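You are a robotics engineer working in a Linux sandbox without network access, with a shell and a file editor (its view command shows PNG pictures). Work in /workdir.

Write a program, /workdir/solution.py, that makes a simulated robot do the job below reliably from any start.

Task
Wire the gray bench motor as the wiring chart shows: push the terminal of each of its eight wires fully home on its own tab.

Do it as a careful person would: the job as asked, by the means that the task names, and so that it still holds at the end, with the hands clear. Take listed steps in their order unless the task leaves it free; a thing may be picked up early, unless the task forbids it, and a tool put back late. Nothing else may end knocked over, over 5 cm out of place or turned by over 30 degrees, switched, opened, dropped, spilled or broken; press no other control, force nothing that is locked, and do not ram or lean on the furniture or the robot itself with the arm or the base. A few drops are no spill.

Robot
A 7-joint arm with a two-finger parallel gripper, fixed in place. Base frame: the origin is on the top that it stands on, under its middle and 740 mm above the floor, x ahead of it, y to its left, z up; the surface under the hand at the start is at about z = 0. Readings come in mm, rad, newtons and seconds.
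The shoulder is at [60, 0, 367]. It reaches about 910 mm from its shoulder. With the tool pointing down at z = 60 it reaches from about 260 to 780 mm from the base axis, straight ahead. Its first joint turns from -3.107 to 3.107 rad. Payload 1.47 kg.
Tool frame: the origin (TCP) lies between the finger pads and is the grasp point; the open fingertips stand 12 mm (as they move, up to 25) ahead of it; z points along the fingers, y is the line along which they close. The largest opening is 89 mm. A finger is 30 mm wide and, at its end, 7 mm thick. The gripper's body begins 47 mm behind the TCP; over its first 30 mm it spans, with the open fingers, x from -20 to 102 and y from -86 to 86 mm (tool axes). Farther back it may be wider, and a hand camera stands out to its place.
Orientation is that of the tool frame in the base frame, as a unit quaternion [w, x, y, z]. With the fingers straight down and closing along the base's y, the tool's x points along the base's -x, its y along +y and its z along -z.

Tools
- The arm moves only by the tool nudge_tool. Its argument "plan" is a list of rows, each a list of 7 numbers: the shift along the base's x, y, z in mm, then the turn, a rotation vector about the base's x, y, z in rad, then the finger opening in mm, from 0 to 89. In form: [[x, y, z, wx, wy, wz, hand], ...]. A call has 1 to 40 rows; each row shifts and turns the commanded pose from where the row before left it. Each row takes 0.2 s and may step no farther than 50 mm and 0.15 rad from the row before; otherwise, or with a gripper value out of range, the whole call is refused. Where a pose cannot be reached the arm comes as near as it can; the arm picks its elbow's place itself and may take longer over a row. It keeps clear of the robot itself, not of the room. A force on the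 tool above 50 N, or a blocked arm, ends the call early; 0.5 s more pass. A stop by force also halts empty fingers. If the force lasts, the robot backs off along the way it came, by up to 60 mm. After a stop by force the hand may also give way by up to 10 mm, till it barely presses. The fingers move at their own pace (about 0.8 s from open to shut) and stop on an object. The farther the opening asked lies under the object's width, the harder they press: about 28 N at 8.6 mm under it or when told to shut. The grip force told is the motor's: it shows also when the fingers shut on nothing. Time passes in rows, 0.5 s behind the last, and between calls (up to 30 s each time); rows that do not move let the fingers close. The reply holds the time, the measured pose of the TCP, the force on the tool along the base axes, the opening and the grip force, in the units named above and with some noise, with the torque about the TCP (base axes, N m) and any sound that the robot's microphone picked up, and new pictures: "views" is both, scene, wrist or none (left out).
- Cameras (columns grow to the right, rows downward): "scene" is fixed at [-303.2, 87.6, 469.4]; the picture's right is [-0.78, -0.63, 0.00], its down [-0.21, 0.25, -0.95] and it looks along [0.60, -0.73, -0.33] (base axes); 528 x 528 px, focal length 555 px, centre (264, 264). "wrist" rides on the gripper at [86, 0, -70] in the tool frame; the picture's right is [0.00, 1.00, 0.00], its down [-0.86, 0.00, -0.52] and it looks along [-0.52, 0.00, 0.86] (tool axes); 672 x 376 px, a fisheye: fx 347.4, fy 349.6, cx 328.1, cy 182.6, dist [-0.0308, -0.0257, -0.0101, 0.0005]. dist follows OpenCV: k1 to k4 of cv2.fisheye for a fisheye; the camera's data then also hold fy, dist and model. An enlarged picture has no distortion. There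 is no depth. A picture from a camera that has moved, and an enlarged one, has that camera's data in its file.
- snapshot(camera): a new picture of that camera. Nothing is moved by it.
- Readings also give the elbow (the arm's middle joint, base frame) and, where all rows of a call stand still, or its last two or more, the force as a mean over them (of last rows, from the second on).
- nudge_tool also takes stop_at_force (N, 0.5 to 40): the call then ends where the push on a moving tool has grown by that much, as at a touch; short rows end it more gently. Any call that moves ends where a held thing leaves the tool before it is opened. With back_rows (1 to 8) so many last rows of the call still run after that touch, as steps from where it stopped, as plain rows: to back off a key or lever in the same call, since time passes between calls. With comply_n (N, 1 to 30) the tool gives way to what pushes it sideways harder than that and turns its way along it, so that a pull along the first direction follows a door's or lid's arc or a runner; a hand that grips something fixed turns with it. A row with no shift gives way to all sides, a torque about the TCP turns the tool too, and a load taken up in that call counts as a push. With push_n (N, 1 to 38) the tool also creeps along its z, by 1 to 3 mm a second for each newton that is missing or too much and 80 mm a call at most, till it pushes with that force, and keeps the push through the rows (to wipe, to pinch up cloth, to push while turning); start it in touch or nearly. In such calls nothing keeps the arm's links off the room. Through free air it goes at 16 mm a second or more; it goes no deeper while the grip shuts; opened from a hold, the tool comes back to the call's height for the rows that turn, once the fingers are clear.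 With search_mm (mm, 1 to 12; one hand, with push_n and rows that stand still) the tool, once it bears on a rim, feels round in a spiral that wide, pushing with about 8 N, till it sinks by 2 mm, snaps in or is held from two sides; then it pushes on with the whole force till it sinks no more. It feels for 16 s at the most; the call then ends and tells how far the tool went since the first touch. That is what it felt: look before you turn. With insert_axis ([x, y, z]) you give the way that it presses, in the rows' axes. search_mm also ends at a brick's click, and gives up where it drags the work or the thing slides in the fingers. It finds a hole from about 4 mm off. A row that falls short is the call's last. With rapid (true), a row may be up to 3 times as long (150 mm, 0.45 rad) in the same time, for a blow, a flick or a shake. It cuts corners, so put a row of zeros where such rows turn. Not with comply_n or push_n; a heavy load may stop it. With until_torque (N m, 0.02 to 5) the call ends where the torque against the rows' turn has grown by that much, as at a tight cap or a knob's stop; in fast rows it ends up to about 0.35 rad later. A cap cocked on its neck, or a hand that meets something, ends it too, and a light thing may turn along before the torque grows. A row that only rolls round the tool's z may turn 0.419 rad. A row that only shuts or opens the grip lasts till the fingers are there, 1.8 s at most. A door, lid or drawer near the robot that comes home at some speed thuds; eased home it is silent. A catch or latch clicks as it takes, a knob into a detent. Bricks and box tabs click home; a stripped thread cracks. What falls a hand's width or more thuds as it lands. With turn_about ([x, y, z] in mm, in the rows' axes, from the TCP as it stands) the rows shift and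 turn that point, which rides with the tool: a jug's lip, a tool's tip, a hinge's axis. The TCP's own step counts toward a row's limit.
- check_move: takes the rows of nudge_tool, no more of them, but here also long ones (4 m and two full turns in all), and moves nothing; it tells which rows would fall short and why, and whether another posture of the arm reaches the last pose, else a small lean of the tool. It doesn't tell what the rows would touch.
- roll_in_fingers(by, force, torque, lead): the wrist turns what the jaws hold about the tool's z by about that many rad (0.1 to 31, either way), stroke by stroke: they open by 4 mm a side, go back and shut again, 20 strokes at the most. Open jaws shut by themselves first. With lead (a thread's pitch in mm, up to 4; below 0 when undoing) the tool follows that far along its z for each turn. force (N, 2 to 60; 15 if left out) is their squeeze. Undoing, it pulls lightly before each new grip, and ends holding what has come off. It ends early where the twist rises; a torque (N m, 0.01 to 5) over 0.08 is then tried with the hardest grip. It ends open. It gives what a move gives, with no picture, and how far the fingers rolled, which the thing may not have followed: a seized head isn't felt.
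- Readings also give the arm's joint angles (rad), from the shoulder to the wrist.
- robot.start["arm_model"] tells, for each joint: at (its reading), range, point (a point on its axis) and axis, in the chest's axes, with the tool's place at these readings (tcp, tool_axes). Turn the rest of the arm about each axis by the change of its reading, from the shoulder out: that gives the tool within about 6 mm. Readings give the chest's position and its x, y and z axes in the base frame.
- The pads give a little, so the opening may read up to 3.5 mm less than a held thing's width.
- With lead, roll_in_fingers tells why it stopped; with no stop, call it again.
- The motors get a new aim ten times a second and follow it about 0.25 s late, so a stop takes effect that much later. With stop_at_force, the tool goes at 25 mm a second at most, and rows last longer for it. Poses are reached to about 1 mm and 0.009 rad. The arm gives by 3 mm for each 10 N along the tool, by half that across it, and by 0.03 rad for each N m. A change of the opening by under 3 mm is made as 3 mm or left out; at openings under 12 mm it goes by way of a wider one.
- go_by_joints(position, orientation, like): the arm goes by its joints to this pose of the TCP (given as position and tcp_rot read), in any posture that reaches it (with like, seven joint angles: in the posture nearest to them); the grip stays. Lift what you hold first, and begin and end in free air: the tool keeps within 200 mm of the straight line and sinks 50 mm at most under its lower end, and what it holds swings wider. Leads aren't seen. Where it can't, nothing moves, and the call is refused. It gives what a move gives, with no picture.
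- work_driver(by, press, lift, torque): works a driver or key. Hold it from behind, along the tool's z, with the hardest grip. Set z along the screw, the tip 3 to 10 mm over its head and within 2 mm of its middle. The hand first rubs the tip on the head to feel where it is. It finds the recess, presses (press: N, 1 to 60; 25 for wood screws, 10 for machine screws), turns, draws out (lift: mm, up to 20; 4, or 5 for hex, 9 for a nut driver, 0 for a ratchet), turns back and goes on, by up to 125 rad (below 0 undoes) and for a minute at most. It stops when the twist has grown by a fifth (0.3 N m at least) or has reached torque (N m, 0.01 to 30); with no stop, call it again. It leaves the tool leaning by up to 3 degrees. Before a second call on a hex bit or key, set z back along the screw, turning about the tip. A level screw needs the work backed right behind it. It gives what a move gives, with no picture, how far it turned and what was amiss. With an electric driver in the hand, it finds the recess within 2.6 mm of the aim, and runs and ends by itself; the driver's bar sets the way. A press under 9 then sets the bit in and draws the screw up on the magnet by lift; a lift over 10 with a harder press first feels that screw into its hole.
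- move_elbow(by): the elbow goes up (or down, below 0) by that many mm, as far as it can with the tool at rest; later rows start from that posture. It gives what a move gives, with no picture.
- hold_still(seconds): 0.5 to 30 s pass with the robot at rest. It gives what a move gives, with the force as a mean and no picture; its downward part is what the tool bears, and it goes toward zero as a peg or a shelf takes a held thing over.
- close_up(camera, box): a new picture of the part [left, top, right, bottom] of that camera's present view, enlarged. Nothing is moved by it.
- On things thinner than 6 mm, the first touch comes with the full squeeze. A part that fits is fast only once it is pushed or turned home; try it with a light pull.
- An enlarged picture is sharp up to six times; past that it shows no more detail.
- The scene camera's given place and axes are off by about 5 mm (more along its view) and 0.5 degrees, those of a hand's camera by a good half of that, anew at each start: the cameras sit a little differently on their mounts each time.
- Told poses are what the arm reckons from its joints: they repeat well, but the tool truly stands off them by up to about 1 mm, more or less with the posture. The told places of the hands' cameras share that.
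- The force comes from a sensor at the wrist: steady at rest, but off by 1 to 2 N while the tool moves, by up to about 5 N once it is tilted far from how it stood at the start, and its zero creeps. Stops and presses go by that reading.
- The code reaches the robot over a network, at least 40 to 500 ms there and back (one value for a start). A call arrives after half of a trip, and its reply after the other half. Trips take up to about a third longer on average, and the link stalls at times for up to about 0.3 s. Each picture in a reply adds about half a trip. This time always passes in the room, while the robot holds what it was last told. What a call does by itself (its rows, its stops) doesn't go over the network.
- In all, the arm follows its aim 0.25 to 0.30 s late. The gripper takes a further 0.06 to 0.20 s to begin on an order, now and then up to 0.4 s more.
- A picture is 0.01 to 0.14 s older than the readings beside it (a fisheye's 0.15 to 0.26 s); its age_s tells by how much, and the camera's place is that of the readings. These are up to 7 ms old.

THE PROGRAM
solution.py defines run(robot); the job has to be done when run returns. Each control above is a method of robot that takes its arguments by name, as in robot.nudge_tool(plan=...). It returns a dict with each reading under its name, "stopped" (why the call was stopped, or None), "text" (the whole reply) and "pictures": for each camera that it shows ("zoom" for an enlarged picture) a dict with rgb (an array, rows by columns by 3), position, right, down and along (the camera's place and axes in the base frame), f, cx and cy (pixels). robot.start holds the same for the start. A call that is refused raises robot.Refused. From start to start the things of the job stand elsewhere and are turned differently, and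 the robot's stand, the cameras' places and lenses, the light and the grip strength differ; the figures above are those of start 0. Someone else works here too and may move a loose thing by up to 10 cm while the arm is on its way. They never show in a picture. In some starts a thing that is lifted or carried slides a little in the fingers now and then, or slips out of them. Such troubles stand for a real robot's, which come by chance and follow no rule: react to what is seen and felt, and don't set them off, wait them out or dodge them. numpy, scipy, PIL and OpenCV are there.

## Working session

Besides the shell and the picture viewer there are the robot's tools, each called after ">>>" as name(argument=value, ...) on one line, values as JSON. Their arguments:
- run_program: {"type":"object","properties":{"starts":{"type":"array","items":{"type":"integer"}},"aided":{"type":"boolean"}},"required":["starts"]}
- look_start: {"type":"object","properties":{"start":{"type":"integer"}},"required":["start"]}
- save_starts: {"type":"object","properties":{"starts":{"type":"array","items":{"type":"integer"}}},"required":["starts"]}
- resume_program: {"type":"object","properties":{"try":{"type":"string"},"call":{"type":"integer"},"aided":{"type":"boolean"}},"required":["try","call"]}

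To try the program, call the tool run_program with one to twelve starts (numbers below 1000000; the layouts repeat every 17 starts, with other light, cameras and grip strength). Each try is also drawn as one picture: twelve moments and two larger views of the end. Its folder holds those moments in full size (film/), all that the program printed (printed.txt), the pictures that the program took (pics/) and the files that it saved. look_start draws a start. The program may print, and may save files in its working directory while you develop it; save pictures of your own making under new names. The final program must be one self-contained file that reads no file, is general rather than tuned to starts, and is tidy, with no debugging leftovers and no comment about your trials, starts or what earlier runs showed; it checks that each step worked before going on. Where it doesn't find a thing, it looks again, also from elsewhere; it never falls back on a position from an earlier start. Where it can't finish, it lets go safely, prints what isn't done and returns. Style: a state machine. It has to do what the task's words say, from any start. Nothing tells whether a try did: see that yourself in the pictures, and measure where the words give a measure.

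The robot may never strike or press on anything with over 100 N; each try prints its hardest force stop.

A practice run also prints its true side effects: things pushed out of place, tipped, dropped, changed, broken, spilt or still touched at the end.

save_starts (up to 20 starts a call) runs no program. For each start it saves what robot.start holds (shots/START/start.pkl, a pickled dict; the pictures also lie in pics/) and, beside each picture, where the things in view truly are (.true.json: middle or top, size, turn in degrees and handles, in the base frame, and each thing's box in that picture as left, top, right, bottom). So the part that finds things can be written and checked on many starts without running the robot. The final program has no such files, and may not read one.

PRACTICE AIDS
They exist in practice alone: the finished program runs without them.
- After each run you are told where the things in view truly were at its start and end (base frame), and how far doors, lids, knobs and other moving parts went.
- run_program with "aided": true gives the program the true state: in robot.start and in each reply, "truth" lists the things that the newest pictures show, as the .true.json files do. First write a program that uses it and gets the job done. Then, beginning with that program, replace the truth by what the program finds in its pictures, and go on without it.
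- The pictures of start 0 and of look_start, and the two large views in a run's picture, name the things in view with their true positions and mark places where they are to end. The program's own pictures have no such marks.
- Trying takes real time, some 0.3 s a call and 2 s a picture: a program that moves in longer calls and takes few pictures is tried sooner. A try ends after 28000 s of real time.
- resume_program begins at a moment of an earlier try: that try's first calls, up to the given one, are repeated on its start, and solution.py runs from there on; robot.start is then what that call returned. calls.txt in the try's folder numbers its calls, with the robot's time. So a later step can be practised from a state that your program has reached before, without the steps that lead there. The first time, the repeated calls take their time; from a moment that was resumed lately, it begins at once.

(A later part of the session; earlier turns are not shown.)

```bash
mkdir -p /workdir/dev && cd /workdir && cat > dev/base.py <<'EOF'
import numpy as np, cv2, pickle, os, sys, time
from scipy.spatial.transform import Rotation as Rot

def quat_R(q): return Rot.from_quat([q[1],q[2],q[3],q[0]]).as_matrix()
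def R_quat(R):
    q=Rot.from_matrix(R).as_quat(); return [float(q[3]),float(q[0]),float(q[1]),float(q[2])]
DOWN=np.diag([-1.,1,-1])
def toolR(yaw,tilt=0.):
    # yaw: heading of the tool's -x; tilt>0: fingers point toward the heading
    return Rot.from_euler('z',yaw,degrees=True).as_matrix()@Rot.from_euler('y',-tilt,degrees=True).as_matrix()@DOWN
class A:
    def __init__(s,robot):
        s.r=robot; s.last=robot.start; s.p=np.array(s.last['position'],float); s.R=quat_R(s.last['tcp_rot']); s.w=89.; s.log={}
    def rows(s,p,R,w,step=45,turn=0.14):
        d=np.array(p,float)-s.p; rv=Rot.from_matrix(R@s.R.T).as_rotvec()
        n=int(max(1,np.ceil(np.linalg.norm(d)/step),np.ceil(np.linalg.norm(rv)/turn)))
        return [[*map(float,d/n),*map(float,rv/n),float(w)]]*n
    def go(s,p=None,R=None,w=None,step=45,turn=0.14,extra=0,**k):
        p=s.p if p is None else np.array(p,float); R=s.R if R is None else R; w=s.w if w is None else w
        rows=s.rows(p,R,w,step,turn)+[[0,0,0,0,0,0,float(w)]]*extra
        for i in range(0,len(rows),40):
            s.last=s.r.nudge_tool(plan=rows[i:i+40],**k)
            if s.last['stopped']: break
        s.p,s.R,s.w=p,R,w
        l=s.last
        print('go',np.round(p,1),'->',l['position'],np.round(Rot.from_matrix(quat_R(l['tcp_rot'])@R.T).as_rotvec(),3),l['ft_force'],l['width'],l['grip_force'],l['stopped'],l['joint angles'])
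        if l['stopped']:
            print(l['text'])
            s.p=np.array(l['position'],float); s.R=quat_R(l['tcp_rot'])
        return s.last
    def snap(s,name,cam='wrist'):
        o=s.r.snapshot(camera=cam); s.keep(name,o); return o['pictures'][cam]
    def zoom(s,name,box,cam='wrist'):
        o=s.r.close_up(camera=cam,box=[int(b) for b in box]); s.keep(name,o); return o['pictures']['zoom']
    def keep(s,name,o):
        o=dict(o); o['pose']={k:v for k,v in s.last.items() if k!='pictures'}
        pickle.dump(o,open(name+'.pkl','wb'))
def project(c,P):
    P=np.asarray(P,float)-c['position']; x=P@c['right']; y=P@c['down']; z=P@c['along']
    if c.get('model')=='fisheye':
        r=np.hypot(x,y)+1e-12; t=np.arctan2(r,z); k=c['dist']; td=t*(1+k[0]*t**2+k[1]*t**4+k[2]*t**6+k[3]*t**8)
        return np.stack([c['cx']+c['f']*td*x/r,c['cy']+c['fy']*td*y/r],-1)
    return np.stack([c['cx']+c['f']*x/z,c['cy']+c.get('fy',c['f'])*y/z],-1)
EOF
cat dev/base.py > solution.py; cat >> solution.py <<'EOF'
def run(robot):
    print(os.getcwd(), sys.version, dir(robot))
    a=A(robot)
    a.go([175,-500,250],toolR(0))
    c=a.snap('top')
    a.go([200,-500,80],toolR(0,20))
    c=a.snap('front')
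    print({k:v for k,v in c.items() if k!='rgb'})
    u,v=project(c,[264,-500,75])
    z=a.zoom('front_z',[u-160,v-100,u+160,v+100])
    print({k:(v if k!='rgb' else v.shape) for k,v in z.items()})
    z=a.zoom('front_z2',[u-56,v-56,u+56,v+56])
    print({k:(v if k!='rgb' else v.shape) for k,v in z.items()})
    s=a.snap('scene','scene')
    u,v=project(s,[240,-500,110])
    z=a.zoom('scene_z',[u-90,v-90,u+90,v+90],'scene')
    print({k:(v if k!='rgb' else v.shape) for k,v in z.items()})
    a.go([210,-500,110],toolR(0,0))
    c=a.snap('front2')
    u,v=project(c,[264,-500,75])
    z=a.zoom('front2_z',[u-160,v-70,u+160,min(375,v+70)])
    a.go([145,-538,40],toolR(90,0),w=20)
    c=a.snap('term')
    u,v=project(c,[145,-538,3])
    z=a.zoom('term_z',[u-56,v-56,u+56,v+56])
    u,v=project(s,[145,-538,80])
    z=a.zoom('scene_z2',[u-90,v-90,u+90,v+90],'scene')
    a.go([145,-458,40],toolR(90,0),w=11)
    c=a.snap('term2')
    u,v=project(c,[158,-458,3])
    z=a.zoom('term2_z',[u-56,v-56,u+56,v+56])
    z=a.zoom('fingers',[328-90,196,328+90,376])
EOF
```

```text
(no output)
```

>>> run_program(starts=[0], aided=true)

```text
start 0: the program crashed; ended at 4 s after 5 calls; force stops 0; side effects: none; picture: runs/003_start0/film.png
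truly, at the start (base frame, mm): white motor wire middle [225.0, -399.0, 12.0]; white spade terminal middle [210.0, -454.0, 3.0], turned 175.0 degrees; black motor wire middle [198.0, -386.0, 9.0]; black spade terminal middle [158.0, -458.0, 3.0], turned -179.0 degrees; green motor wire middle [160.0, -368.0, 8.0]; green spade terminal middle [70.0, -444.0, 3.0], turned 180.0 degrees; red motor wire middle [234.0, -612.0, 17.0]; red spade terminal middle [210.0, -589.0, 3.0], turned 0.0 degrees; orange motor wire middle [209.0, -605.0, 10.0]; orange spade terminal middle [176.0, -545.0, 3.0], turned -1.0 degrees; brown motor wire middle [192.0, -615.0, 8.0]; brown spade terminal middle [145.0, -538.0, 3.0], turned 6.0 degrees; blue motor wire middle [184.0, -657.0, 7.0]; blue spade terminal middle [123.0, -596.0, 3.0], turned 8.0 degrees; yellow motor wire middle [161.0, -667.0, 6.0]; yellow spade terminal middle [72.0, -587.0, 3.0], turned 7.0 degrees
truly, at the end (base frame, mm): white motor wire middle [225.0, -399.0, 12.0]; white spade terminal middle [210.0, -454.0, 3.0], turned 175.0 degrees; black motor wire middle [198.0, -386.0, 9.0]; black spade terminal middle [158.0, -458.0, 3.0], turned -179.0 degrees; green motor wire middle [160.0, -368.0, 8.0]; green spade terminal middle [70.0, -444.0, 3.0], turned 180.0 degrees; red motor wire middle [234.0, -612.0, 17.0]; red spade terminal middle [210.0, -589.0, 3.0], turned 0.0 degrees; orange motor wire middle [209.0, -605.0, 10.0]; orange spade terminal middle [176.0, -545.0, 3.0], turned -1.0 degrees; brown motor wire middle [192.0, -615.0, 8.0]; brown spade terminal middle [145.0, -538.0, 3.0], turned 6.0 degrees; blue motor wire middle [184.0, -657.0, 7.0]; blue spade terminal middle [123.0, -596.0, 3.0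], turned 8.0 degrees; yellow motor wire middle [161.0, -667.0, 6.0]; yellow spade terminal middle [72.0, -587.0, 3.0], turned 7.0 degrees
/workdir/runs/003_start0 3.13.15 (main, Aug  5 2026, 12:25:43) [GCC 15.3.0] ['Refused', '__class__', '__delattr__', '__dict__', '__dir__', '__doc__', '__eq__', '__firstlineno__', '__format__', '__ge__', '__getattr__', '__getattribute__', '__getstate__', '__gt__', '__hash__', '__init__', '__init_subclass__', '__le__', '__lt__', '__module__', '__ne__', '__new__', '__reduce__', '__reduce_ex__', '__repr__', '__setattr__', '__sizeof__', '__static_attributes__', '__str__', '__subclasshook__', '__weakref__', '_answer', '_n', 'start']
go [ 175. -500.  250.] -> [175.7, -499.8, 249.6] [0.004 0.002 0.004] [0.5, 0.0, -0.2] 88.8 0.1 None [-1.325, 0.229, -0.019, 1.986, 0.005, 0.93, 1.791]
go [ 200. -500.   80.] -> [200.7, -499.8, 80.6] [ 0.     0.001 -0.002] [0.3, 0.4, 0.0] 88.8 0.2 None [-1.588, 0.585, 0.218, 2.077, 0.494, 0.485, 1.295]
{'position': array([  94.5, -500.1,  116.3]), 'right': array([ 0.0021,  1.    , -0.0014]), 'down': array([ 6.284e-01, -3.000e-04,  7.779e-01]), 'along': array([ 0.7779, -0.0025, -0.6284]), 'f': 347.4, 'cx': 328.1, 'cy': 182.6, 'fy': 349.6, 'dist': array([-0.0308, -0.0257, -0.0101,  0.0005]), 'model': 'fisheye', 'age_s': 0.229}
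Traceback (most recent call last):
  File "solution.py", line 53, in run
    z=a.zoom('front_z',[u-160,v-100,u+160,v+100])
  File "solution.py", line 34, in zoom
    o=s.r.close_up(camera=cam,box=[int(b) for b in box]); s.keep(name,o); return o['pictures']['zoom']
Refused: 435 is not a number from 0 to 376
```

```bash
cd /workdir && python3 - <<'EOF'
s=open('dev/base.py').read()
old="        o=s.r.close_up(camera=cam,box=[int(b) for b in box])"
new="        W,H=(672,376) if cam=='wrist' else (528,528)\n        box=np.clip(box,0,[W,H,W,H])\n        o=s.r.close_up(camera=cam,box=[int(b) for b in box])"
open('dev/base.py','w').write(s.replace(old,new))
t=open('solution.py').read()
open('solution.py','w').write(t.replace(old,new))
EOF
```

```text
(no output)
```

>>> run_program(starts=[0], aided=true)

```text
start 0: the program ran to its end; ended at 10 s after 19 calls; force stops 0; side effects: none; picture: runs/004_start0/film.png
truly, at the start (base frame, mm): white motor wire middle [225.0, -399.0, 12.0]; white spade terminal middle [210.0, -454.0, 3.0], turned 175.0 degrees; black motor wire middle [198.0, -386.0, 9.0]; black spade terminal middle [158.0, -458.0, 3.0], turned -179.0 degrees; green motor wire middle [160.0, -368.0, 8.0]; green spade terminal middle [70.0, -444.0, 3.0], turned 180.0 degrees; red motor wire middle [234.0, -612.0, 17.0]; red spade terminal middle [210.0, -589.0, 3.0], turned 0.0 degrees; orange motor wire middle [209.0, -605.0, 10.0]; orange spade terminal middle [176.0, -545.0, 3.0], turned -1.0 degrees; brown motor wire middle [192.0, -615.0, 8.0]; brown spade terminal middle [145.0, -538.0, 3.0], turned 6.0 degrees; blue motor wire middle [184.0, -657.0, 7.0]; blue spade terminal middle [123.0, -596.0, 3.0], turned 8.0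 degrees; yellow motor wire middle [161.0, -667.0, 6.0]; yellow spade terminal middle [72.0, -587.0, 3.0], turned 7.0 degrees
truly, at the end (base frame, mm): white motor wire middle [225.0, -399.0, 12.0]; white spade terminal middle [210.0, -454.0, 3.0], turned 175.0 degrees; black motor wire middle [198.0, -386.0, 9.0]; black spade terminal middle [158.0, -458.0, 3.0], turned -179.0 degrees; green motor wire middle [160.0, -368.0, 8.0]; green spade terminal middle [70.0, -444.0, 3.0], turned 180.0 degrees; red motor wire middle [234.0, -612.0, 17.0]; red spade terminal middle [210.0, -589.0, 3.0], turned 0.0 degrees; orange motor wire middle [209.0, -605.0, 10.0]; orange spade terminal middle [176.0, -545.0, 3.0], turned -1.0 degrees; brown motor wire middle [192.0, -615.0, 8.0]; brown spade terminal middle [145.0, -538.0, 3.0], turned 6.0 degrees; blue motor wire middle [184.0, -657.0, 7.0]; blue spade terminal middle [123.0, -596.0, 3.0], turned 8.0 degrees; yellow motor wire middle [161.0, -667.0, 6.0]; yellow spade terminal middle [72.0, -587.0, 3.0], turned 7.0 degrees
/workdir/runs/004_start0 3.13.15 (main, Aug  5 2026, 12:25:43) [GCC 15.3.0] ['Refused', '__class__', '__delattr__', '__dict__', '__dir__', '__doc__', '__eq__', '__firstlineno__', '__format__', '__ge__', '__getattr__', '__getattribute__', '__getstate__', '__gt__', '__hash__', '__init__', '__init_subclass__', '__le__', '__lt__', '__module__', '__ne__', '__new__', '__reduce__', '__reduce_ex__', '__repr__', '__setattr__', '__sizeof__', '__static_attributes__', '__str__', '__subclasshook__', '__weakref__', '_answer', '_n', 'start']
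go [ 175. -500.  250.] -> [175.7, -499.8, 249.6] [0.004 0.002 0.004] [0.5, 0.0, -0.2] 88.8 0.1 None [-1.325, 0.229, -0.019, 1.986, 0.005, 0.93, 1.791]
go [ 200. -500.   80.] -> [199.9, -500.1, 81.1] [ 0.003 -0.001 -0.004] [-0.1, 0.2, 0.2] 88.8 0.2 None [-1.593, 0.585, 0.218, 2.073, 0.492, 0.49, 1.295]
{'position': array([  94.7, -500. ,  116.8]), 'right': array([1.e-04, 1.e+00, 6.e-04]), 'down': array([ 6.278e-01, -6.000e-04,  7.784e-01]), 'along': array([ 7.784e-01,  3.000e-04, -6.278e-01]), 'f': 347.4, 'cx': 328.1, 'cy': 182.6, 'fy': 349.6, 'dist': array([-0.0308, -0.0257, -0.0101,  0.0005]), 'model': 'fisheye', 'age_s': 0.216}
{'position': array([  94.8, -500.2,  116.8]), 'right': array([ 1.e-04,  1.e+00, -6.e-04]), 'down': array([6.277e-01, 4.000e-04, 7.785e-01]), 'along': array([ 7.785e-01, -4.000e-04, -6.277e-01]), 'f': 576.3, 'cx': 336.1, 'cy': 91.3, 'age_s': 0.202, 'rgb': (672, 672, 3)}
{'position': array([  94.5, -500.2,  116.7]), 'right': array([ 1.e-04,  1.e+00, -6.e-04]), 'down': array([6.277e-01, 4.000e-04, 7.786e-01]), 'along': array([ 7.786e-01, -4.000e-04, -6.276e-01]), 'f': 1816.6, 'cx': 336.7, 'cy': -495.6, 'age_s': 0.218, 'rgb': (672, 672, 3)}
{'position': array([-303.2,   87.6,  469.4]), 'right': array([-0.7765, -0.6301,  0.    ]), 'down': array([-0.2056,  0.2534, -0.9453]), 'along': array([ 0.5956, -0.734 , -0.3263]), 'f': 1628.0, 'cx': 360.8, 'cy': 117.3, 'age_s': 0.083, 'rgb': (528, 528, 3)}
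go [ 210. -500.  110.] -> [210.1, -500.3, 110.1] [ 0.004 -0.004  0.   ] [0.0, -0.1, -0.3] 88.8 0.1 None [-1.178, 0.517, -0.103, 2.028, 0.098, 0.604, 1.791]
go [ 145. -538.   40.] -> [145.8, -538.2, 40.4] [-0.003  0.     0.003] [0.1, 0.1, -0.2] 19.9 0.2 None [-1.614, 0.749, 0.201, 1.897, -0.276, 0.52, 0.342]
go [ 145. -458.   40.] -> [144.8, -458.6, 41.2] [-0.008  0.     0.   ] [-0.3, 0.1, -0.3] 10.7 0.1 None [-1.593, 0.581, 0.173, 2.227, -0.286, 0.346, 0.393]
```

```bash
cd /workdir && ls runs/004_start0 runs/004_start0/*/; cat runs/004_start0/calls.txt; cat > dev/mont.py <<'EOF'
import sys,cv2,numpy as np
def mont(ims,cols,out,h=None):
    if h: ims=[cv2.resize(i,(int(i.shape[1]*h/i.shape[0]),h),interpolation=cv2.INTER_AREA) for i in ims]
    H=max(i.shape[0] for i in ims);W=max(i.shape[1] for i in ims)
    rows=(len(ims)+cols-1)//cols
    o=np.zeros((rows*H,cols*W,3),np.uint8)
    for k,i in enumerate(ims): o[k//cols*H:k//cols*H+i.shape[0],k%cols*W:k%cols*W+i.shape[1]]=i
    cv2.imwrite(out,o)
if __name__=='__main__':
    ims=[]
    for f in sys.argv[4:]:
        i=cv2.imread(f); cv2.putText(i,f.split('/')[-1][:-4],(4,16),0,.6,(255,0,255),1); ims.append(i)
    mont(ims,int(sys.argv[2]),sys.argv[1],int(sys.argv[3]))
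EOF
python3 dev/mont.py v/a.png 3 0 $(ls runs/004_start0/pics/*zoom*.png | head -6)
```

```text
runs/004_start0:
calls.txt
film
film.png
fingers.pkl
front.pkl
front2.pkl
front2_z.pkl
front_z.pkl
front_z2.pkl
pics
printed.txt
scene.pkl
scene_z.pkl
scene_z2.pkl
solution.py
term.pkl
term2.pkl
term2_z.pkl
term_z.pkl
top.pkl

runs/004_start0/film/:
00_0s.png
01_0s.png
02_4s.png
03_4s.png
04_4s.png
05_4s.png
06_9s.png
07_9s.png
08_9s.png
09_9s.png
10_10s.png
11_10s.png

runs/004_start0/pics/:
000_scene.json
000_scene.png
000_wrist.json
000_wrist.png
002_wrist.json
002_wrist.png
004_wrist.json
004_wrist.png
005_zoom.json
005_zoom.png
006_zoom.json
006_zoom.png
007_scene.json
007_scene.png
008_zoom.json
008_zoom.png
010_wrist.json
010_wrist.png
011_zoom.json
011_zoom.png
013_wrist.json
013_wrist.png
014_zoom.json
014_zoom.png
016_zoom.json
016_zoom.png
018_wrist.json
018_wrist.png
019_zoom.json
019_zoom.png
020_zoom.json
020_zoom.png
1 1.7 s nudge_tool
2 1.8 s snapshot
3 3.3 s nudge_tool
4 3.4 s snapshot
5 3.5 s close_up
6 3.6 s close_up
7 3.8 s snapshot
8 3.9 s close_up
9 5.3 s nudge_tool
10 5.4 s snapshot
11 5.5 s close_up
12 8.6 s nudge_tool
13 8.7 s snapshot
14 8.8 s close_up
15 8.9 s close_up
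16 10.0 s nudge_tool
17 10.1 s snapshot
18 10.2 s close_up
19 10.3 s close_up
```

View /workdir/v/a.png

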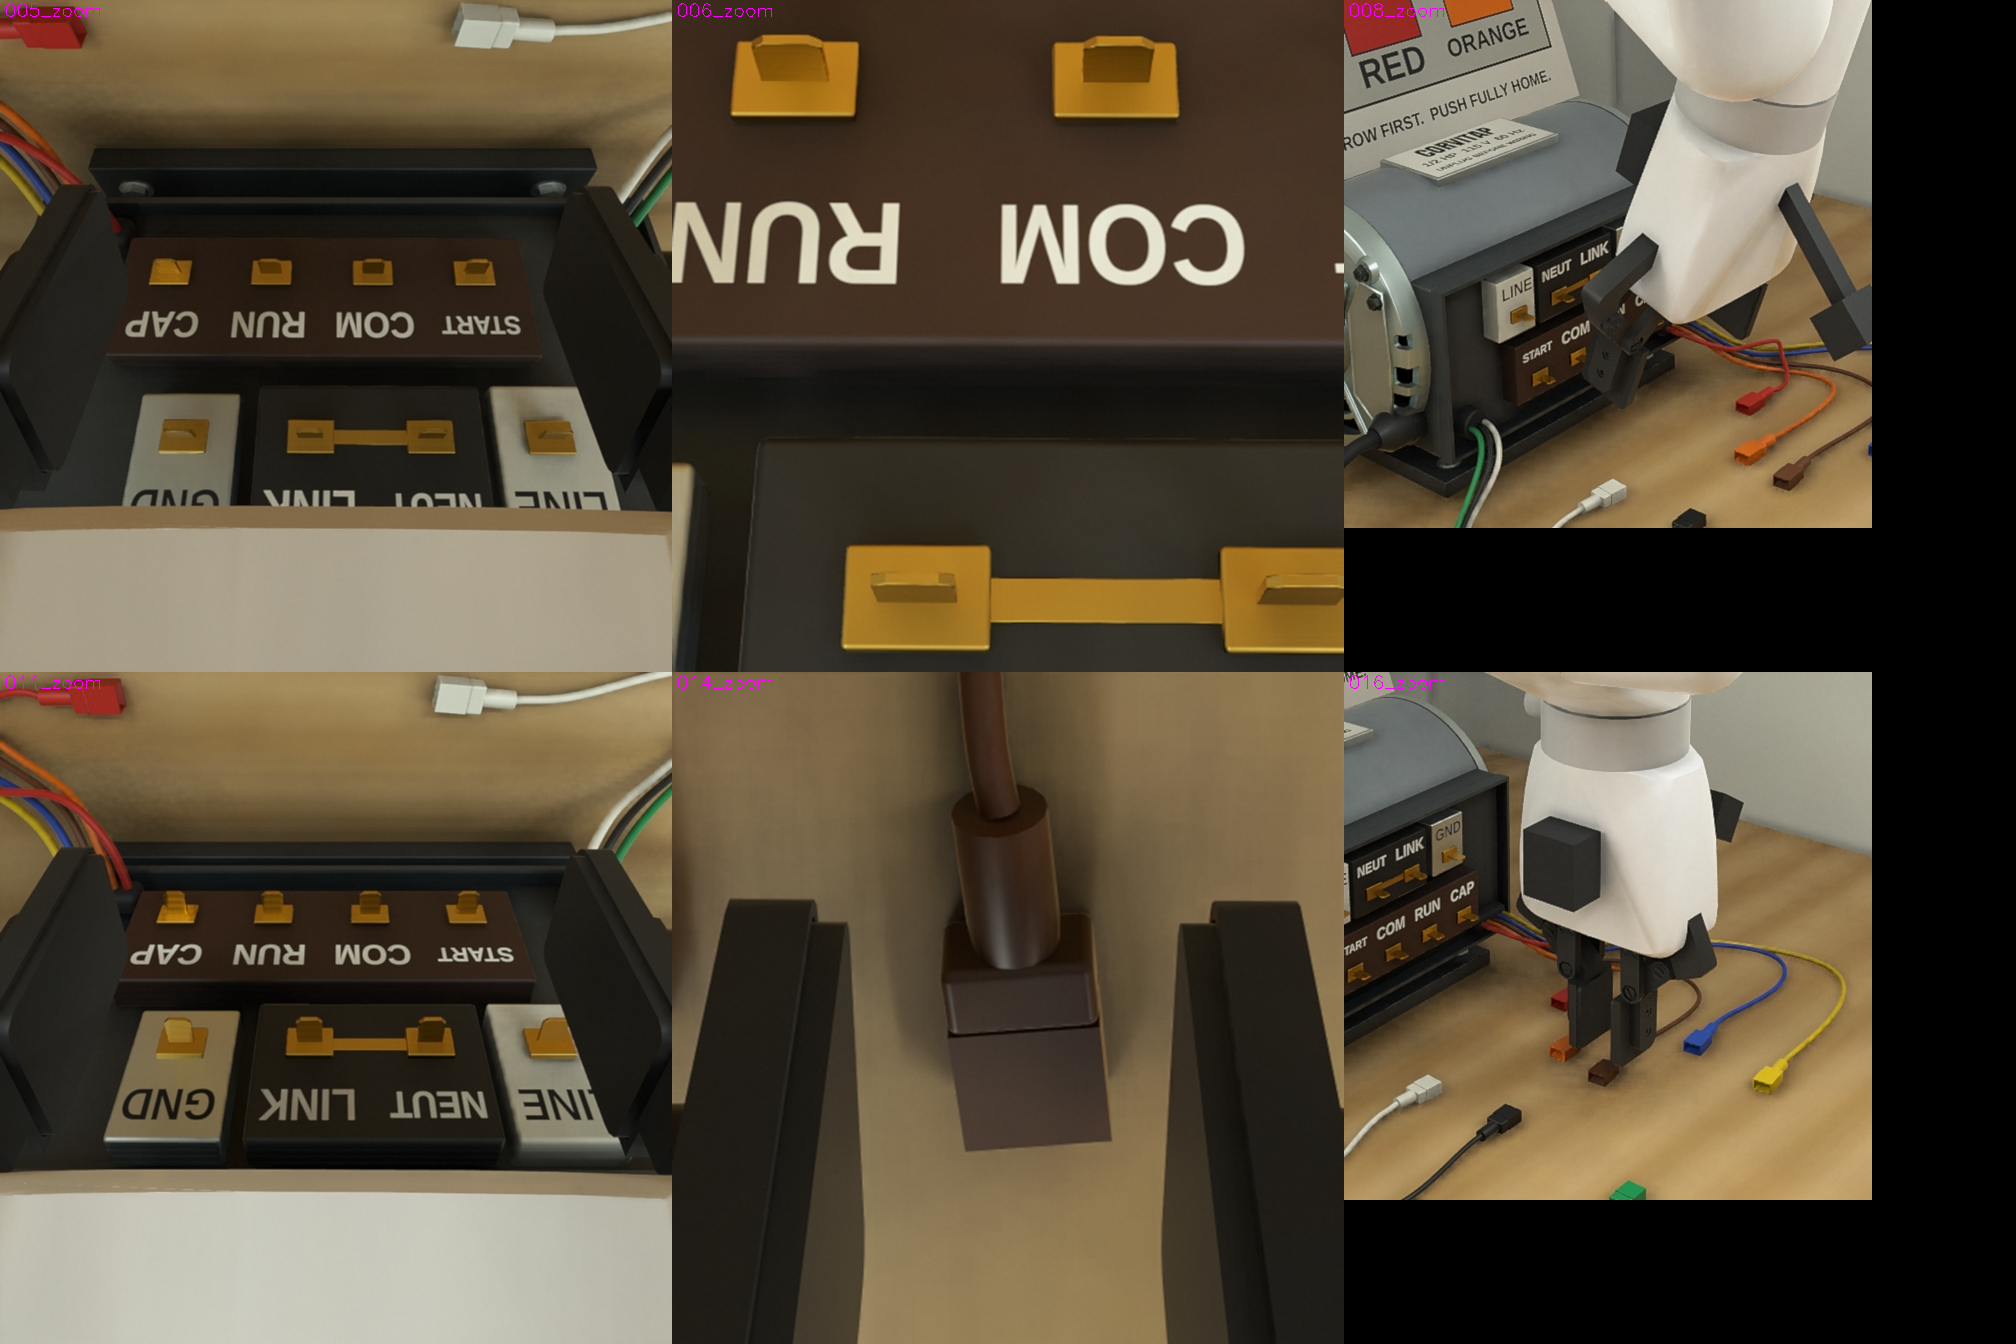

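```bash
cd /workdir && cat dev/base.py > solution.py; cat >> solution.py <<'EOF'
def run(robot):
    a=A(robot)
    a.go([175,-500,250],toolR(0))
    B=np.array([255,-500,75.])
    n=0
    for yaw,tilt,d,h in [(0,20,50,85),(0,0,45,115),(0,35,70,70),(35,15,60,90),(-35,15,60,90),(65,15,75,95),(-65,15,75,95)]:
        R=toolR(yaw,tilt)
        p=B-d*np.array([np.cos(np.radians(yaw)),np.sin(np.radians(yaw)),0]); p[2]=h
        p[0]=min(p[0],255-35-abs(np.sin(np.radians(yaw)))*70)
        a.go([p[0]-20,p[1],max(a.p[2],130)],R)
        a.go(p,R,extra=2)
        c=a.snap(f'b{n}')
        u,v=project(c,B)
        a.zoom(f'b{n}z',[u-125,v-125,u+125,v+125])
        n+=1
    a.go([130,-500,140],toolR(0))
    # look into the mouth
    a.go([176,-530,50],toolR(-90,30),w=60)
    c=a.snap('m')
    for nm,P in (('mo',[176,-540,3]),('mb',[145,-533,3])):
        u,v=project(c,P)
        a.zoom(nm,[u-45,v-45,u+45,v+45])
    a.go([130,-500,100],toolR(0))
    a.go([100,-587,45],toolR(0,25),w=89)
    c=a.snap('s')
    u,v=project(c,[72,-587,3])
    a.zoom('sy',[u-56,v-56,u+56,v+56])
    # profile of the gripper for the scene camera
    s=robot.start['pictures']['scene']
    P=np.array([-60,-260,380.])
    d=P-s['position']; yaw=np.degrees(np.arctan2(d[1],d[0]))+90
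    a.go([100,-450,380],toolR(0),w=11)
    a.go(P,toolR(yaw),w=11,extra=2)
    u,v=project(s,P+[0,0,70])
    a.zoom('g0',[u-140,v-140,u+140,v+140],'scene')
    u,v=project(s,P)
    a.zoom('g1',[u-50,v-50,u+50,v+50],'scene')
    a.go(P,toolR(yaw+90),w=11,extra=2)
    u,v=project(s,P+[0,0,70])
    a.zoom('g2',[u-140,v-140,u+140,v+140],'scene')
    u,v=project(s,P)
    a.zoom('g3',[u-50,v-50,u+50,v+50],'scene')
EOF
```

```text
(no output)
```

>>> run_program(starts=[0], aided=true)

```text
start 0: the program ran to its end; ended at 50 s after 45 calls; force stops 0; side effects: none; picture: runs/005_start0/film.png
truly, at the start (base frame, mm): white motor wire middle [225.0, -399.0, 12.0]; white spade terminal middle [210.0, -454.0, 3.0], turned 175.0 degrees; black motor wire middle [198.0, -386.0, 9.0]; black spade terminal middle [158.0, -458.0, 3.0], turned -179.0 degrees; green motor wire middle [160.0, -368.0, 8.0]; green spade terminal middle [70.0, -444.0, 3.0], turned 180.0 degrees; red motor wire middle [234.0, -612.0, 17.0]; red spade terminal middle [210.0, -589.0, 3.0], turned 0.0 degrees; orange motor wire middle [209.0, -605.0, 10.0]; orange spade terminal middle [176.0, -545.0, 3.0], turned -1.0 degrees; brown motor wire middle [192.0, -615.0, 8.0]; brown spade terminal middle [145.0, -538.0, 3.0], turned 6.0 degrees; blue motor wire middle [184.0, -657.0, 7.0]; blue spade terminal middle [123.0, -596.0, 3.0], turned 8.0 degrees; yellow motor wire middle [161.0, -667.0, 6.0]; yellow spade terminal middle [72.0, -587.0, 3.0], turned 7.0 degrees
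truly, at the end (base frame, mm): white motor wire middle [225.0, -399.0, 12.0]; white spade terminal middle [210.0, -454.0, 3.0], turned 175.0 degrees; black motor wire middle [198.0, -386.0, 9.0]; black spade terminal middle [158.0, -458.0, 3.0], turned -179.0 degrees; green motor wire middle [160.0, -368.0, 8.0]; green spade terminal middle [70.0, -444.0, 3.0], turned 180.0 degrees; red motor wire middle [234.0, -612.0, 17.0]; red spade terminal middle [210.0, -589.0, 3.0], turned 0.0 degrees; orange motor wire middle [209.0, -605.0, 10.0]; orange spade terminal middle [176.0, -545.0, 3.0], turned -1.0 degrees; brown motor wire middle [192.0, -615.0, 8.0]; brown spade terminal middle [145.0, -538.0, 3.0], turned 6.0 degrees; blue motor wire middle [184.0, -657.0, 7.0]; blue spade terminal middle [123.0, -596.0, 3.0], turned 8.0 degrees; yellow motor wire middle [161.0, -667.0, 6.0]; yellow spade terminal middle [72.0, -587.0, 3.0], turned 7.0 degrees
78, 0.923]
go [ 185. -500.   70.] -> [185.3, -499.7, 70.6] [-0.001 -0.003  0.002] [0.1, 0.6, 0.4] 88.8 0.1 None [-1.714, 0.656, 0.222, 2.023, 0.867, 0.648, 0.852]
go [ 159.8 -534.4  130. ] -> [159.7, -534.6, 130.8] [-0.    -0.001 -0.001] [-0.2, -0.1, -0.2] 88.8 0.1 None [-1.484, 0.6, 0.023, 1.791, 0.276, 0.899, 0.878]
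go [ 179.8 -534.4   90. ] -> [179.2, -534.0, 90.7] [ 0.    -0.001 -0.003] [0.0, 0.0, 0.2] 88.8 0.1 None [-1.475, 0.688, 0.054, 1.78, 0.276, 0.815, 0.897]
go [ 159.8 -465.6  130. ] -> [159.8, -466.1, 130.0] [ 0.001 -0.005  0.003] [-0.2, 0.1, 0.0] 88.8 0.1 None [-1.257, 0.309, -0.113, 2.347, 0.651, 0.363, 1.792]
go [ 179.8 -465.6   90. ] -> [180.1, -465.6, 90.3] [ 0.001 -0.006  0.   ] [-0.2, 0.1, -0.1] 88.8 0.0 None [-1.311, 0.431, 0.007, 2.316, 0.728, 0.253, 1.754]
go [ 136.6 -568.   130. ] -> [137.0, -568.1, 130.3] [ 0.002 -0.001  0.003] [0.0, 0.2, -0.3] 88.8 0.0 None [-1.545, 0.763, 0.08, 1.496, 0.084, 1.115, 0.478]
go [ 156.6 -568.    95. ] -> [157.1, -568.5, 95.4] [-0.    -0.     0.001] [0.3, 0.4, -0.4] 88.8 0.1 None [-1.51, 0.833, 0.079, 1.484, 0.091, 1.052, 0.501]
go [ 136.6 -432.   130. ] -> [136.5, -432.7, 131.6] [-0.002 -0.004 -0.006] [0.2, 0.1, -0.1] 88.8 0.1 None [-1.115, 0.213, -0.215, 2.543, 0.628, 0.161, 2.354]
go [ 156.6 -432.    95. ] -> [156.5, -431.8, 96.2] [-0.001 -0.002 -0.003] [-0.1, -0.1, -0.3] 88.8 0.0 None [-1.19, 0.342, -0.054, 2.494, 0.817, 0.065, 2.231]
go [ 130. -500.  140.] -> [129.6, -500.5, 141.5] [ 0.    -0.004  0.   ] [0.0, 0.0, -0.2] 88.8 0.0 None [-1.232, 0.408, -0.206, 2.1, 0.141, 0.648, 1.607]
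go [ 176. -530.   50.] -> [174.6, -530.8, 51.5] [ 0.002 -0.002 -0.004] [-1.0, -0.2, 0.0] 60.1 0.0 None [-1.485, 0.777, 0.361, 2.159, 0.96, -0.483, 2.421]
go [ 130. -500.  100.] -> [129.2, -500.8, 101.7] [ 0.    -0.002 -0.002] [-0.3, -0.2, -0.3] 60.1 0.1 None [-1.248, 0.501, -0.183, 2.098, 0.171, 0.555, 1.588]
go [ 100. -587.   45.] -> [100.0, -587.9, 46.2] [-0.002  0.001  0.002] [0.2, 0.2, 0.2] 88.8 0.0 None [-1.733, 0.873, 0.131, 1.648, 0.513, 0.728, 1.089]
go [ 100. -450.  380.] -> [99.9, -451.4, 380.7] [0.    0.002 0.002] [-0.2, -0.1, -0.1] 10.7 0.1 None [-1.408, -0.084, -0.07, 1.979, -0.007, 1.246, 1.663]
go [ -60. -260.  380.] -> [-60.1, -260.7, 380.3] [0.    0.    0.001] [0.0, -0.2, -0.2] 10.7 0.0 None [-1.693, -0.689, -0.236, 2.464, -0.152, 1.354, 0.689]
go [ -60. -260.  380.] -> [-60.6, -261.7, 380.8] [-0.001 -0.002  0.002] [-0.3, 0.1, -0.1] 10.7 0.1 None [-1.679, -0.689, -0.246, 2.461, -0.157, 1.356, -0.878]
```

```bash
cd /workdir && F=($(ls runs/005_start0/pics/*zoom*.png)); python3 dev/mont.py v/a.png 3 0 ${F[2]} ${F[5]} ${F[6]} ${F[7]} ${F[8]} ${F[9]};  python3 dev/mont.py v/b.png 2 0 ${F[10]} ${F[11]} ${F[12]} ${F[13]}
```

```text
(no output)
```

View /workdir/v/a.png

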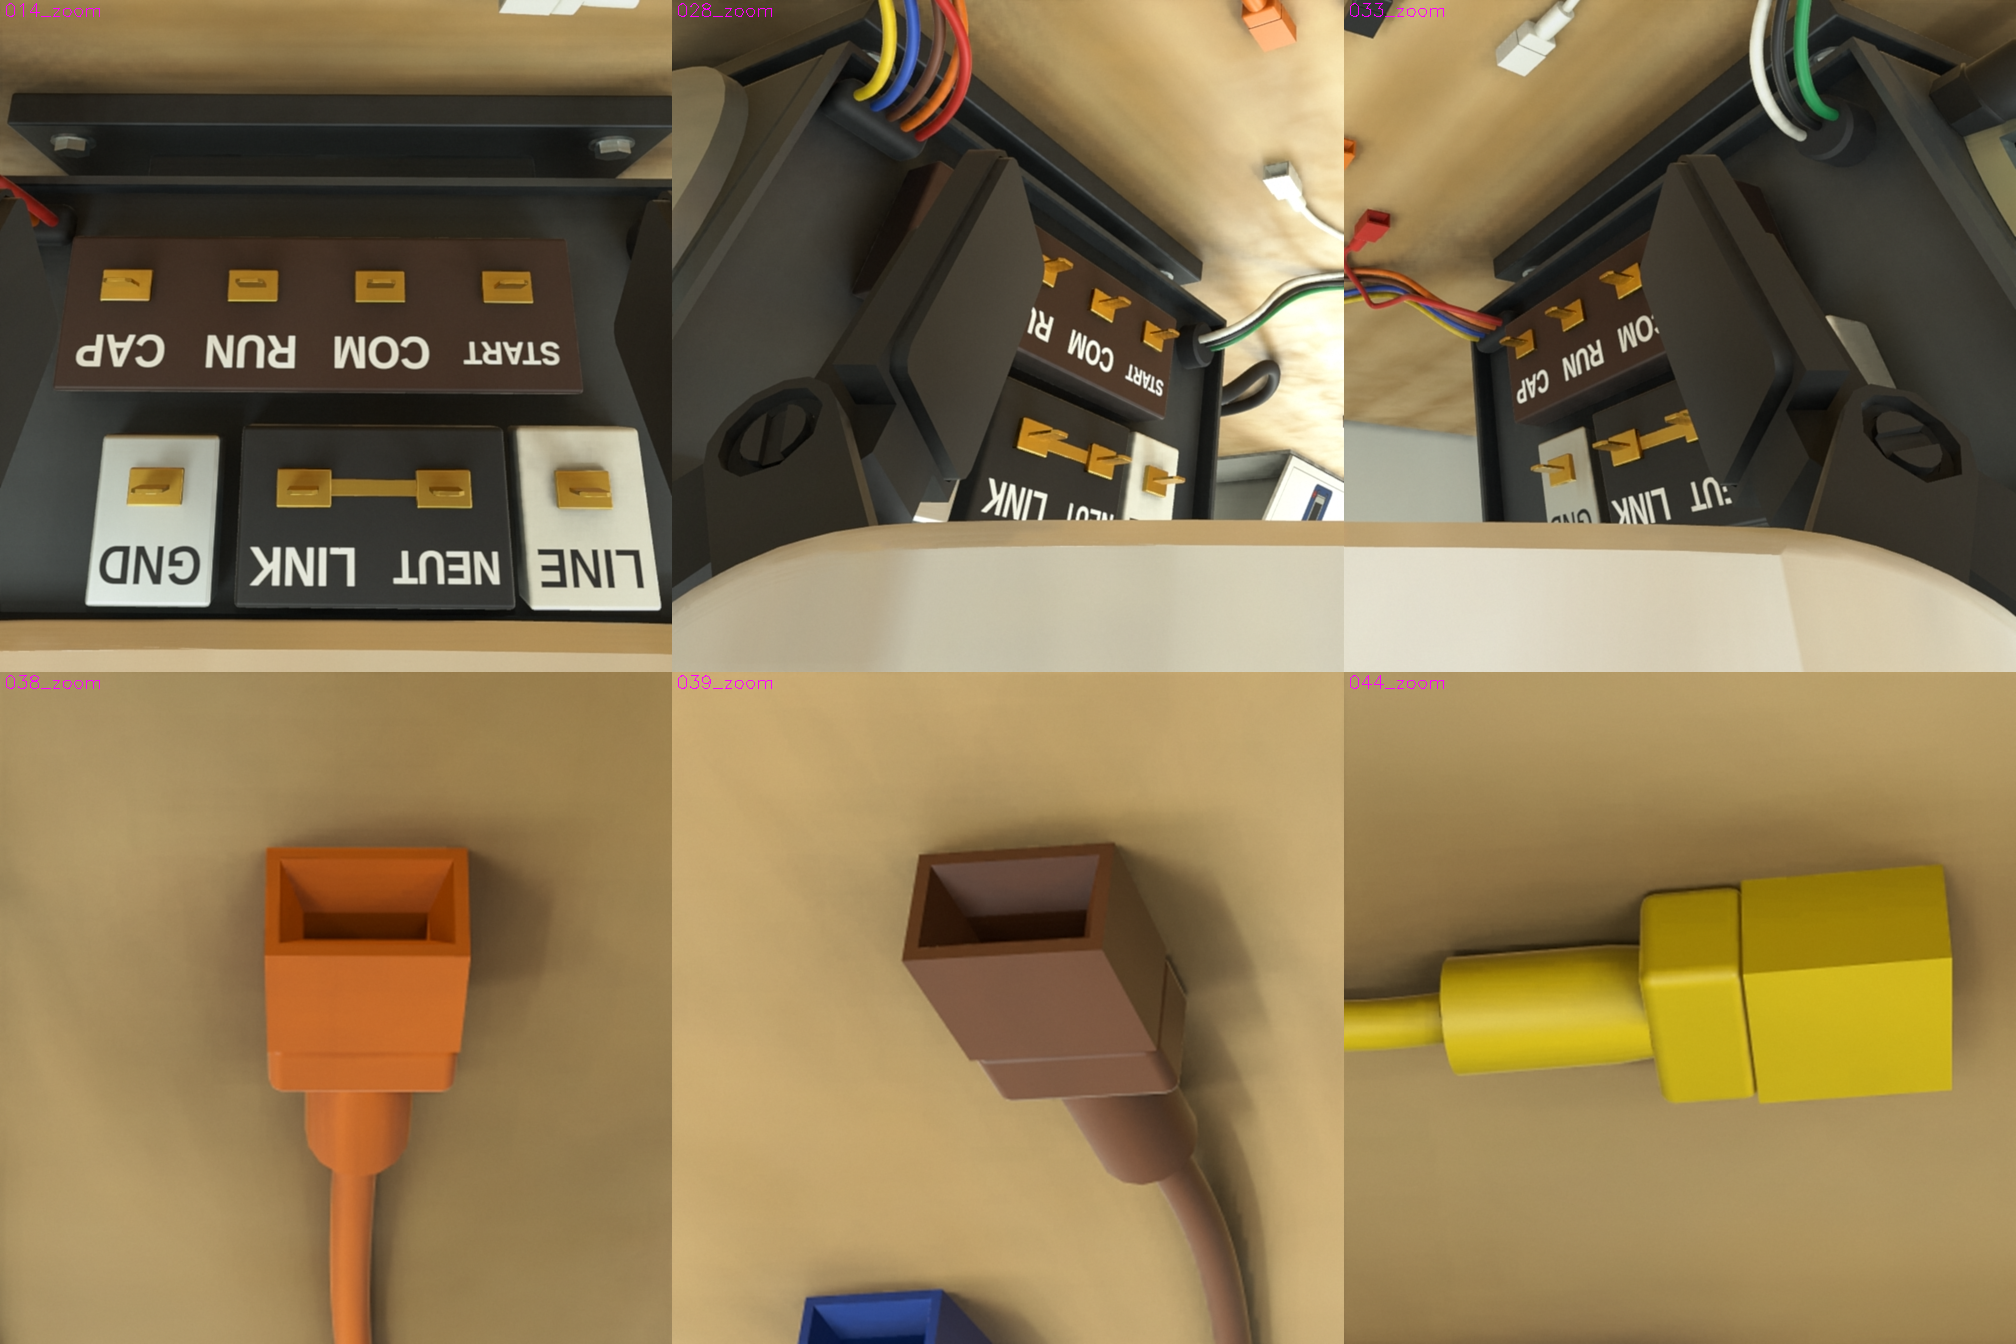

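View /workdir/v/b.png

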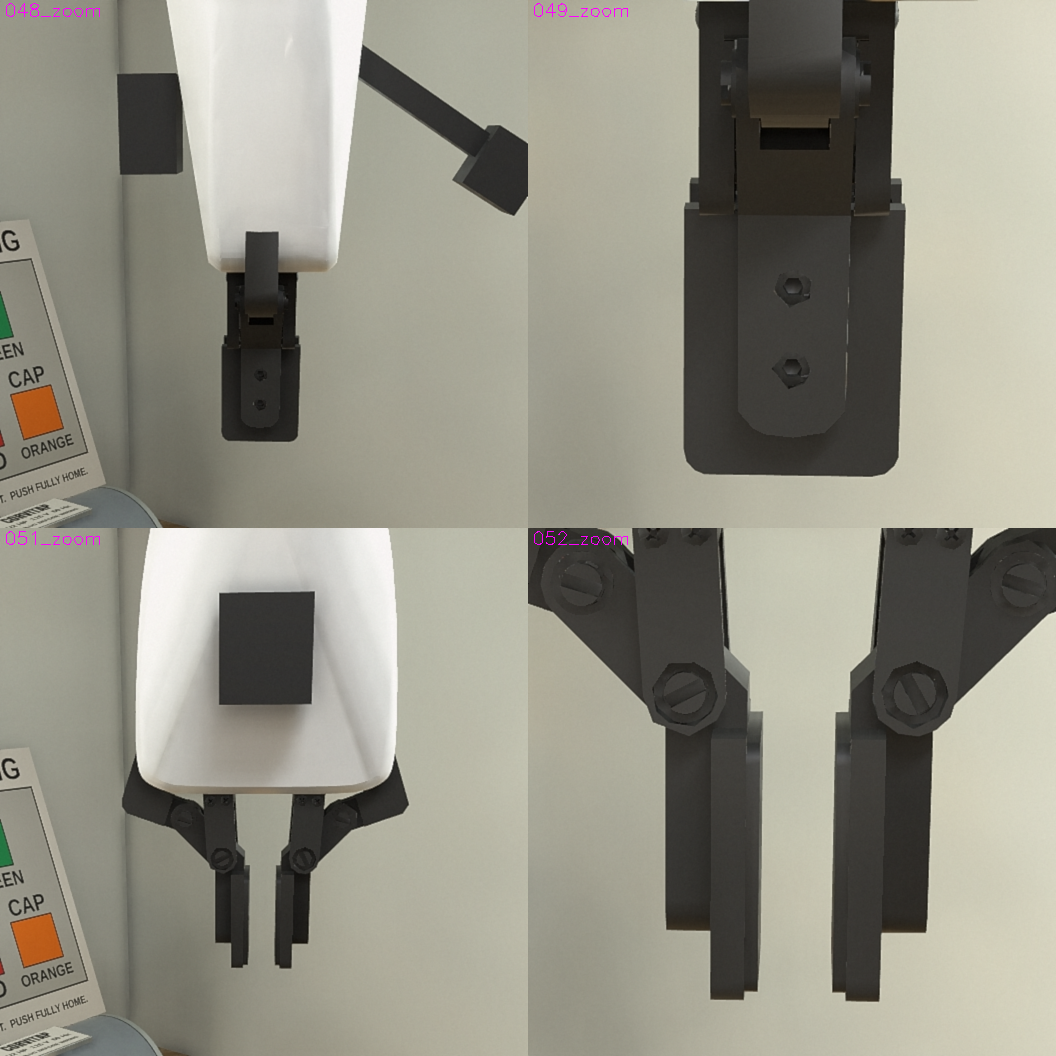

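```bash
cd /workdir && cat > dev/geo.py <<'EOF'
import sys; sys.path.insert(0,'/workdir/dev')
from base import *
def load(run,name):
    o=pickle.load(open(f'/workdir/runs/{run}/{name}.pkl','rb')); c=list(o['pictures'].values())[0]; c['pose']=o['pose']; c['o']=o; return c
def ray(c,uv):
    x=(uv[0]-c['cx'])/c['f']; y=(uv[1]-c['cy'])/c.get('fy',c['f'])
    d=c['right']*x+c['down']*y+c['along']; return c['position'],d/np.linalg.norm(d)
def tri(obs):
    A=np.zeros((3,3));b=np.zeros(3)
    for c,uv in obs:
        o,d=ray(c,uv); M=np.eye(3)-np.outer(d,d); A+=M;b+=M@o
    P=np.linalg.solve(A,b); return P.round(1),[(project(c,P)-uv).round(1).tolist() for c,uv in obs]
def plane(c,uv,n,p0):
    o,d=ray(c,uv); n=np.array(n,float); return o+d*((np.array(p0)-o)@n)/(d@n)
EOF
python3 - <<'EOF'
import sys; sys.path.insert(0,'/workdir/dev')
from geo import *
a=load('004_start0','front_z'); b=load('004_start0','front2_z'); c=load('005_start0','b2z')
print(a['o'].keys(), a['o']['text'])
# plate centres
print('CAP',tri([(a,(171,271.5)),(b,(178,914.5-672)),(c,(126,285.5))]))
print('RUN',tri([(a,(272,272)),(b,(274,914.5-672)),(c,(253,285.5))]))
print('COM',tri([(a,(373,272)),(b,(370,914.5-672)),(c,(380,286.5))]))
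print('START',tri([(a,(475,272)),(b,(466,914.5-672)),(c,(508,287))]))
print('GND',tri([(a,(183,436)),(b,(182,1043-672)),(c,(156,486))]))
print('LINK',tri([(a,(310,436)),(b,(309,1042-672)),(c,(304,488))]))
print('NEUT',tri([(a,(431,436)),(b,(431,1042-672)),(c,(444,489))]))
print('LINE',tri([(a,(550,436)),(c,(584,489))]))
s=load('004_start0','scene_z'); s2=load('004_start0','scene_z2'); l=load('005_start0','b5z'); r=load('005_start0','b6z')
print('box lower-left front corner',tri([(s,(1446-1344,455)),(r,(1860-1344,42)),(l,(1226-672,320))]))
g=load('005_start0','g0'); R=quat_R(g['pose']['tcp_rot']); p=np.array(g['pose']['position'])
for nm,uv in dict(tipL=(222,440),tipR=(297,441),bodyL=(208,262),bodyR=(338,262),bodyLb=(222,271),bodyL2=(182,100),boxLB=(121,174),boxLT=(118,74),cam1=(514,215),cam2=(453,180)).items():
    print(nm,(R.T@(plane(g,uv,R[:,1],p)-p)).round(1))
g=load('005_start0','g3'); R=quat_R(g['pose']['tcp_rot']); p=np.array(g['pose']['position'])
for nm,uv in dict(a=(711-528,999-528),b=(744-528,999-528),c=(757-528,990-528),c2=(762-528,850-528),d=(833-528,991-528),e=(846-528,1000-528),f=(879-528,1001-528),g=(667-528,928-528),h=(926-528,932-528)).items():
    print(nm,(R.T@(plane(g,uv,R[:,0],p)-p)).round(1))
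EOF
F=($(ls runs/005_start0/pics/*zoom*.png)); python3 dev/mont.py v/a.png 2 0 ${F[3]} ${F[4]} runs/004_start0/pics/002_wrist.png runs/004_start0/pics/010_wrist.png
```

```text
dict_keys(['stopped', 'text', '1.66 times; it has an f, cx and cy of its own', 'truth', 'pictures', 'pose']) 1.66 times; it has an f, cx and cy of its own
CAP (array([ 258.1, -548.6,   52.8]), [[-1.5, 1.2], [1.3, -0.3], [-0.0, -0.9]])
RUN (array([ 258.2, -519.2,   52.8]), [[-1.1, 0.9], [0.7, -0.3], [0.4, -0.7]])
COM (array([ 258.1, -489.7,   52.9]), [[-0.6, 1.2], [-0.0, -0.5], [0.7, -1.0]])
START (array([ 258.1, -460.1,   53. ]), [[-0.5, 1.5], [-0.2, -0.6], [0.8, -1.1]])
GND (array([ 259.6, -538.4,   93.8]), [[-0.8, 0.8], [1.8, -0.2], [-1.2, -0.4]])
LINK (array([ 259. , -506.8,   94. ]), [[-0.7, 1.3], [0.9, -0.5], [-0.4, -1.0]])
NEUT (array([ 258.9, -477. ,   94.1]), [[-0.4, 1.8], [-0.9, -0.6], [1.5, -1.3]])
LINE (array([ 256. , -448.5,   94.1]), [[-0.5, -0.1], [0.6, 0.1]])
box lower-left front corner (array([ 265.2, -400.6,   27. ]), [[-0.1, 6.1], [-6.8, 2.8], [-3.2, 7.0]])
tipL [-15.9   0.   31.8]
tipR [15.6 -0.  31.6]
bodyL [-22.3   0.  -41.8]
bodyR [ 29.2   0.  -42.2]
bodyLb [-16.6   0.  -38.3]
bodyL2 [ -32.6   -0.  -102.2]
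boxLB [-56.5   0.  -75.3]
boxLT [ -56.9   -0.  -111.5]
cam1 [ 95.7   0.  -60.5]
cam2 [ 71.5  -0.  -73.4]
a [ -0.  -12.9  32.2]
b [-0.  -7.9 32.1]
c [ 0.  -6.  30.7]
c2 [-0.  -5.7  9.2]
d [-0.   5.4 30.6]
e [-0.   7.3 32. ]
f [-0.  12.3 32. ]
g [ -0.  -19.6  21.4]
h [-0.  18.9 21.2]
```

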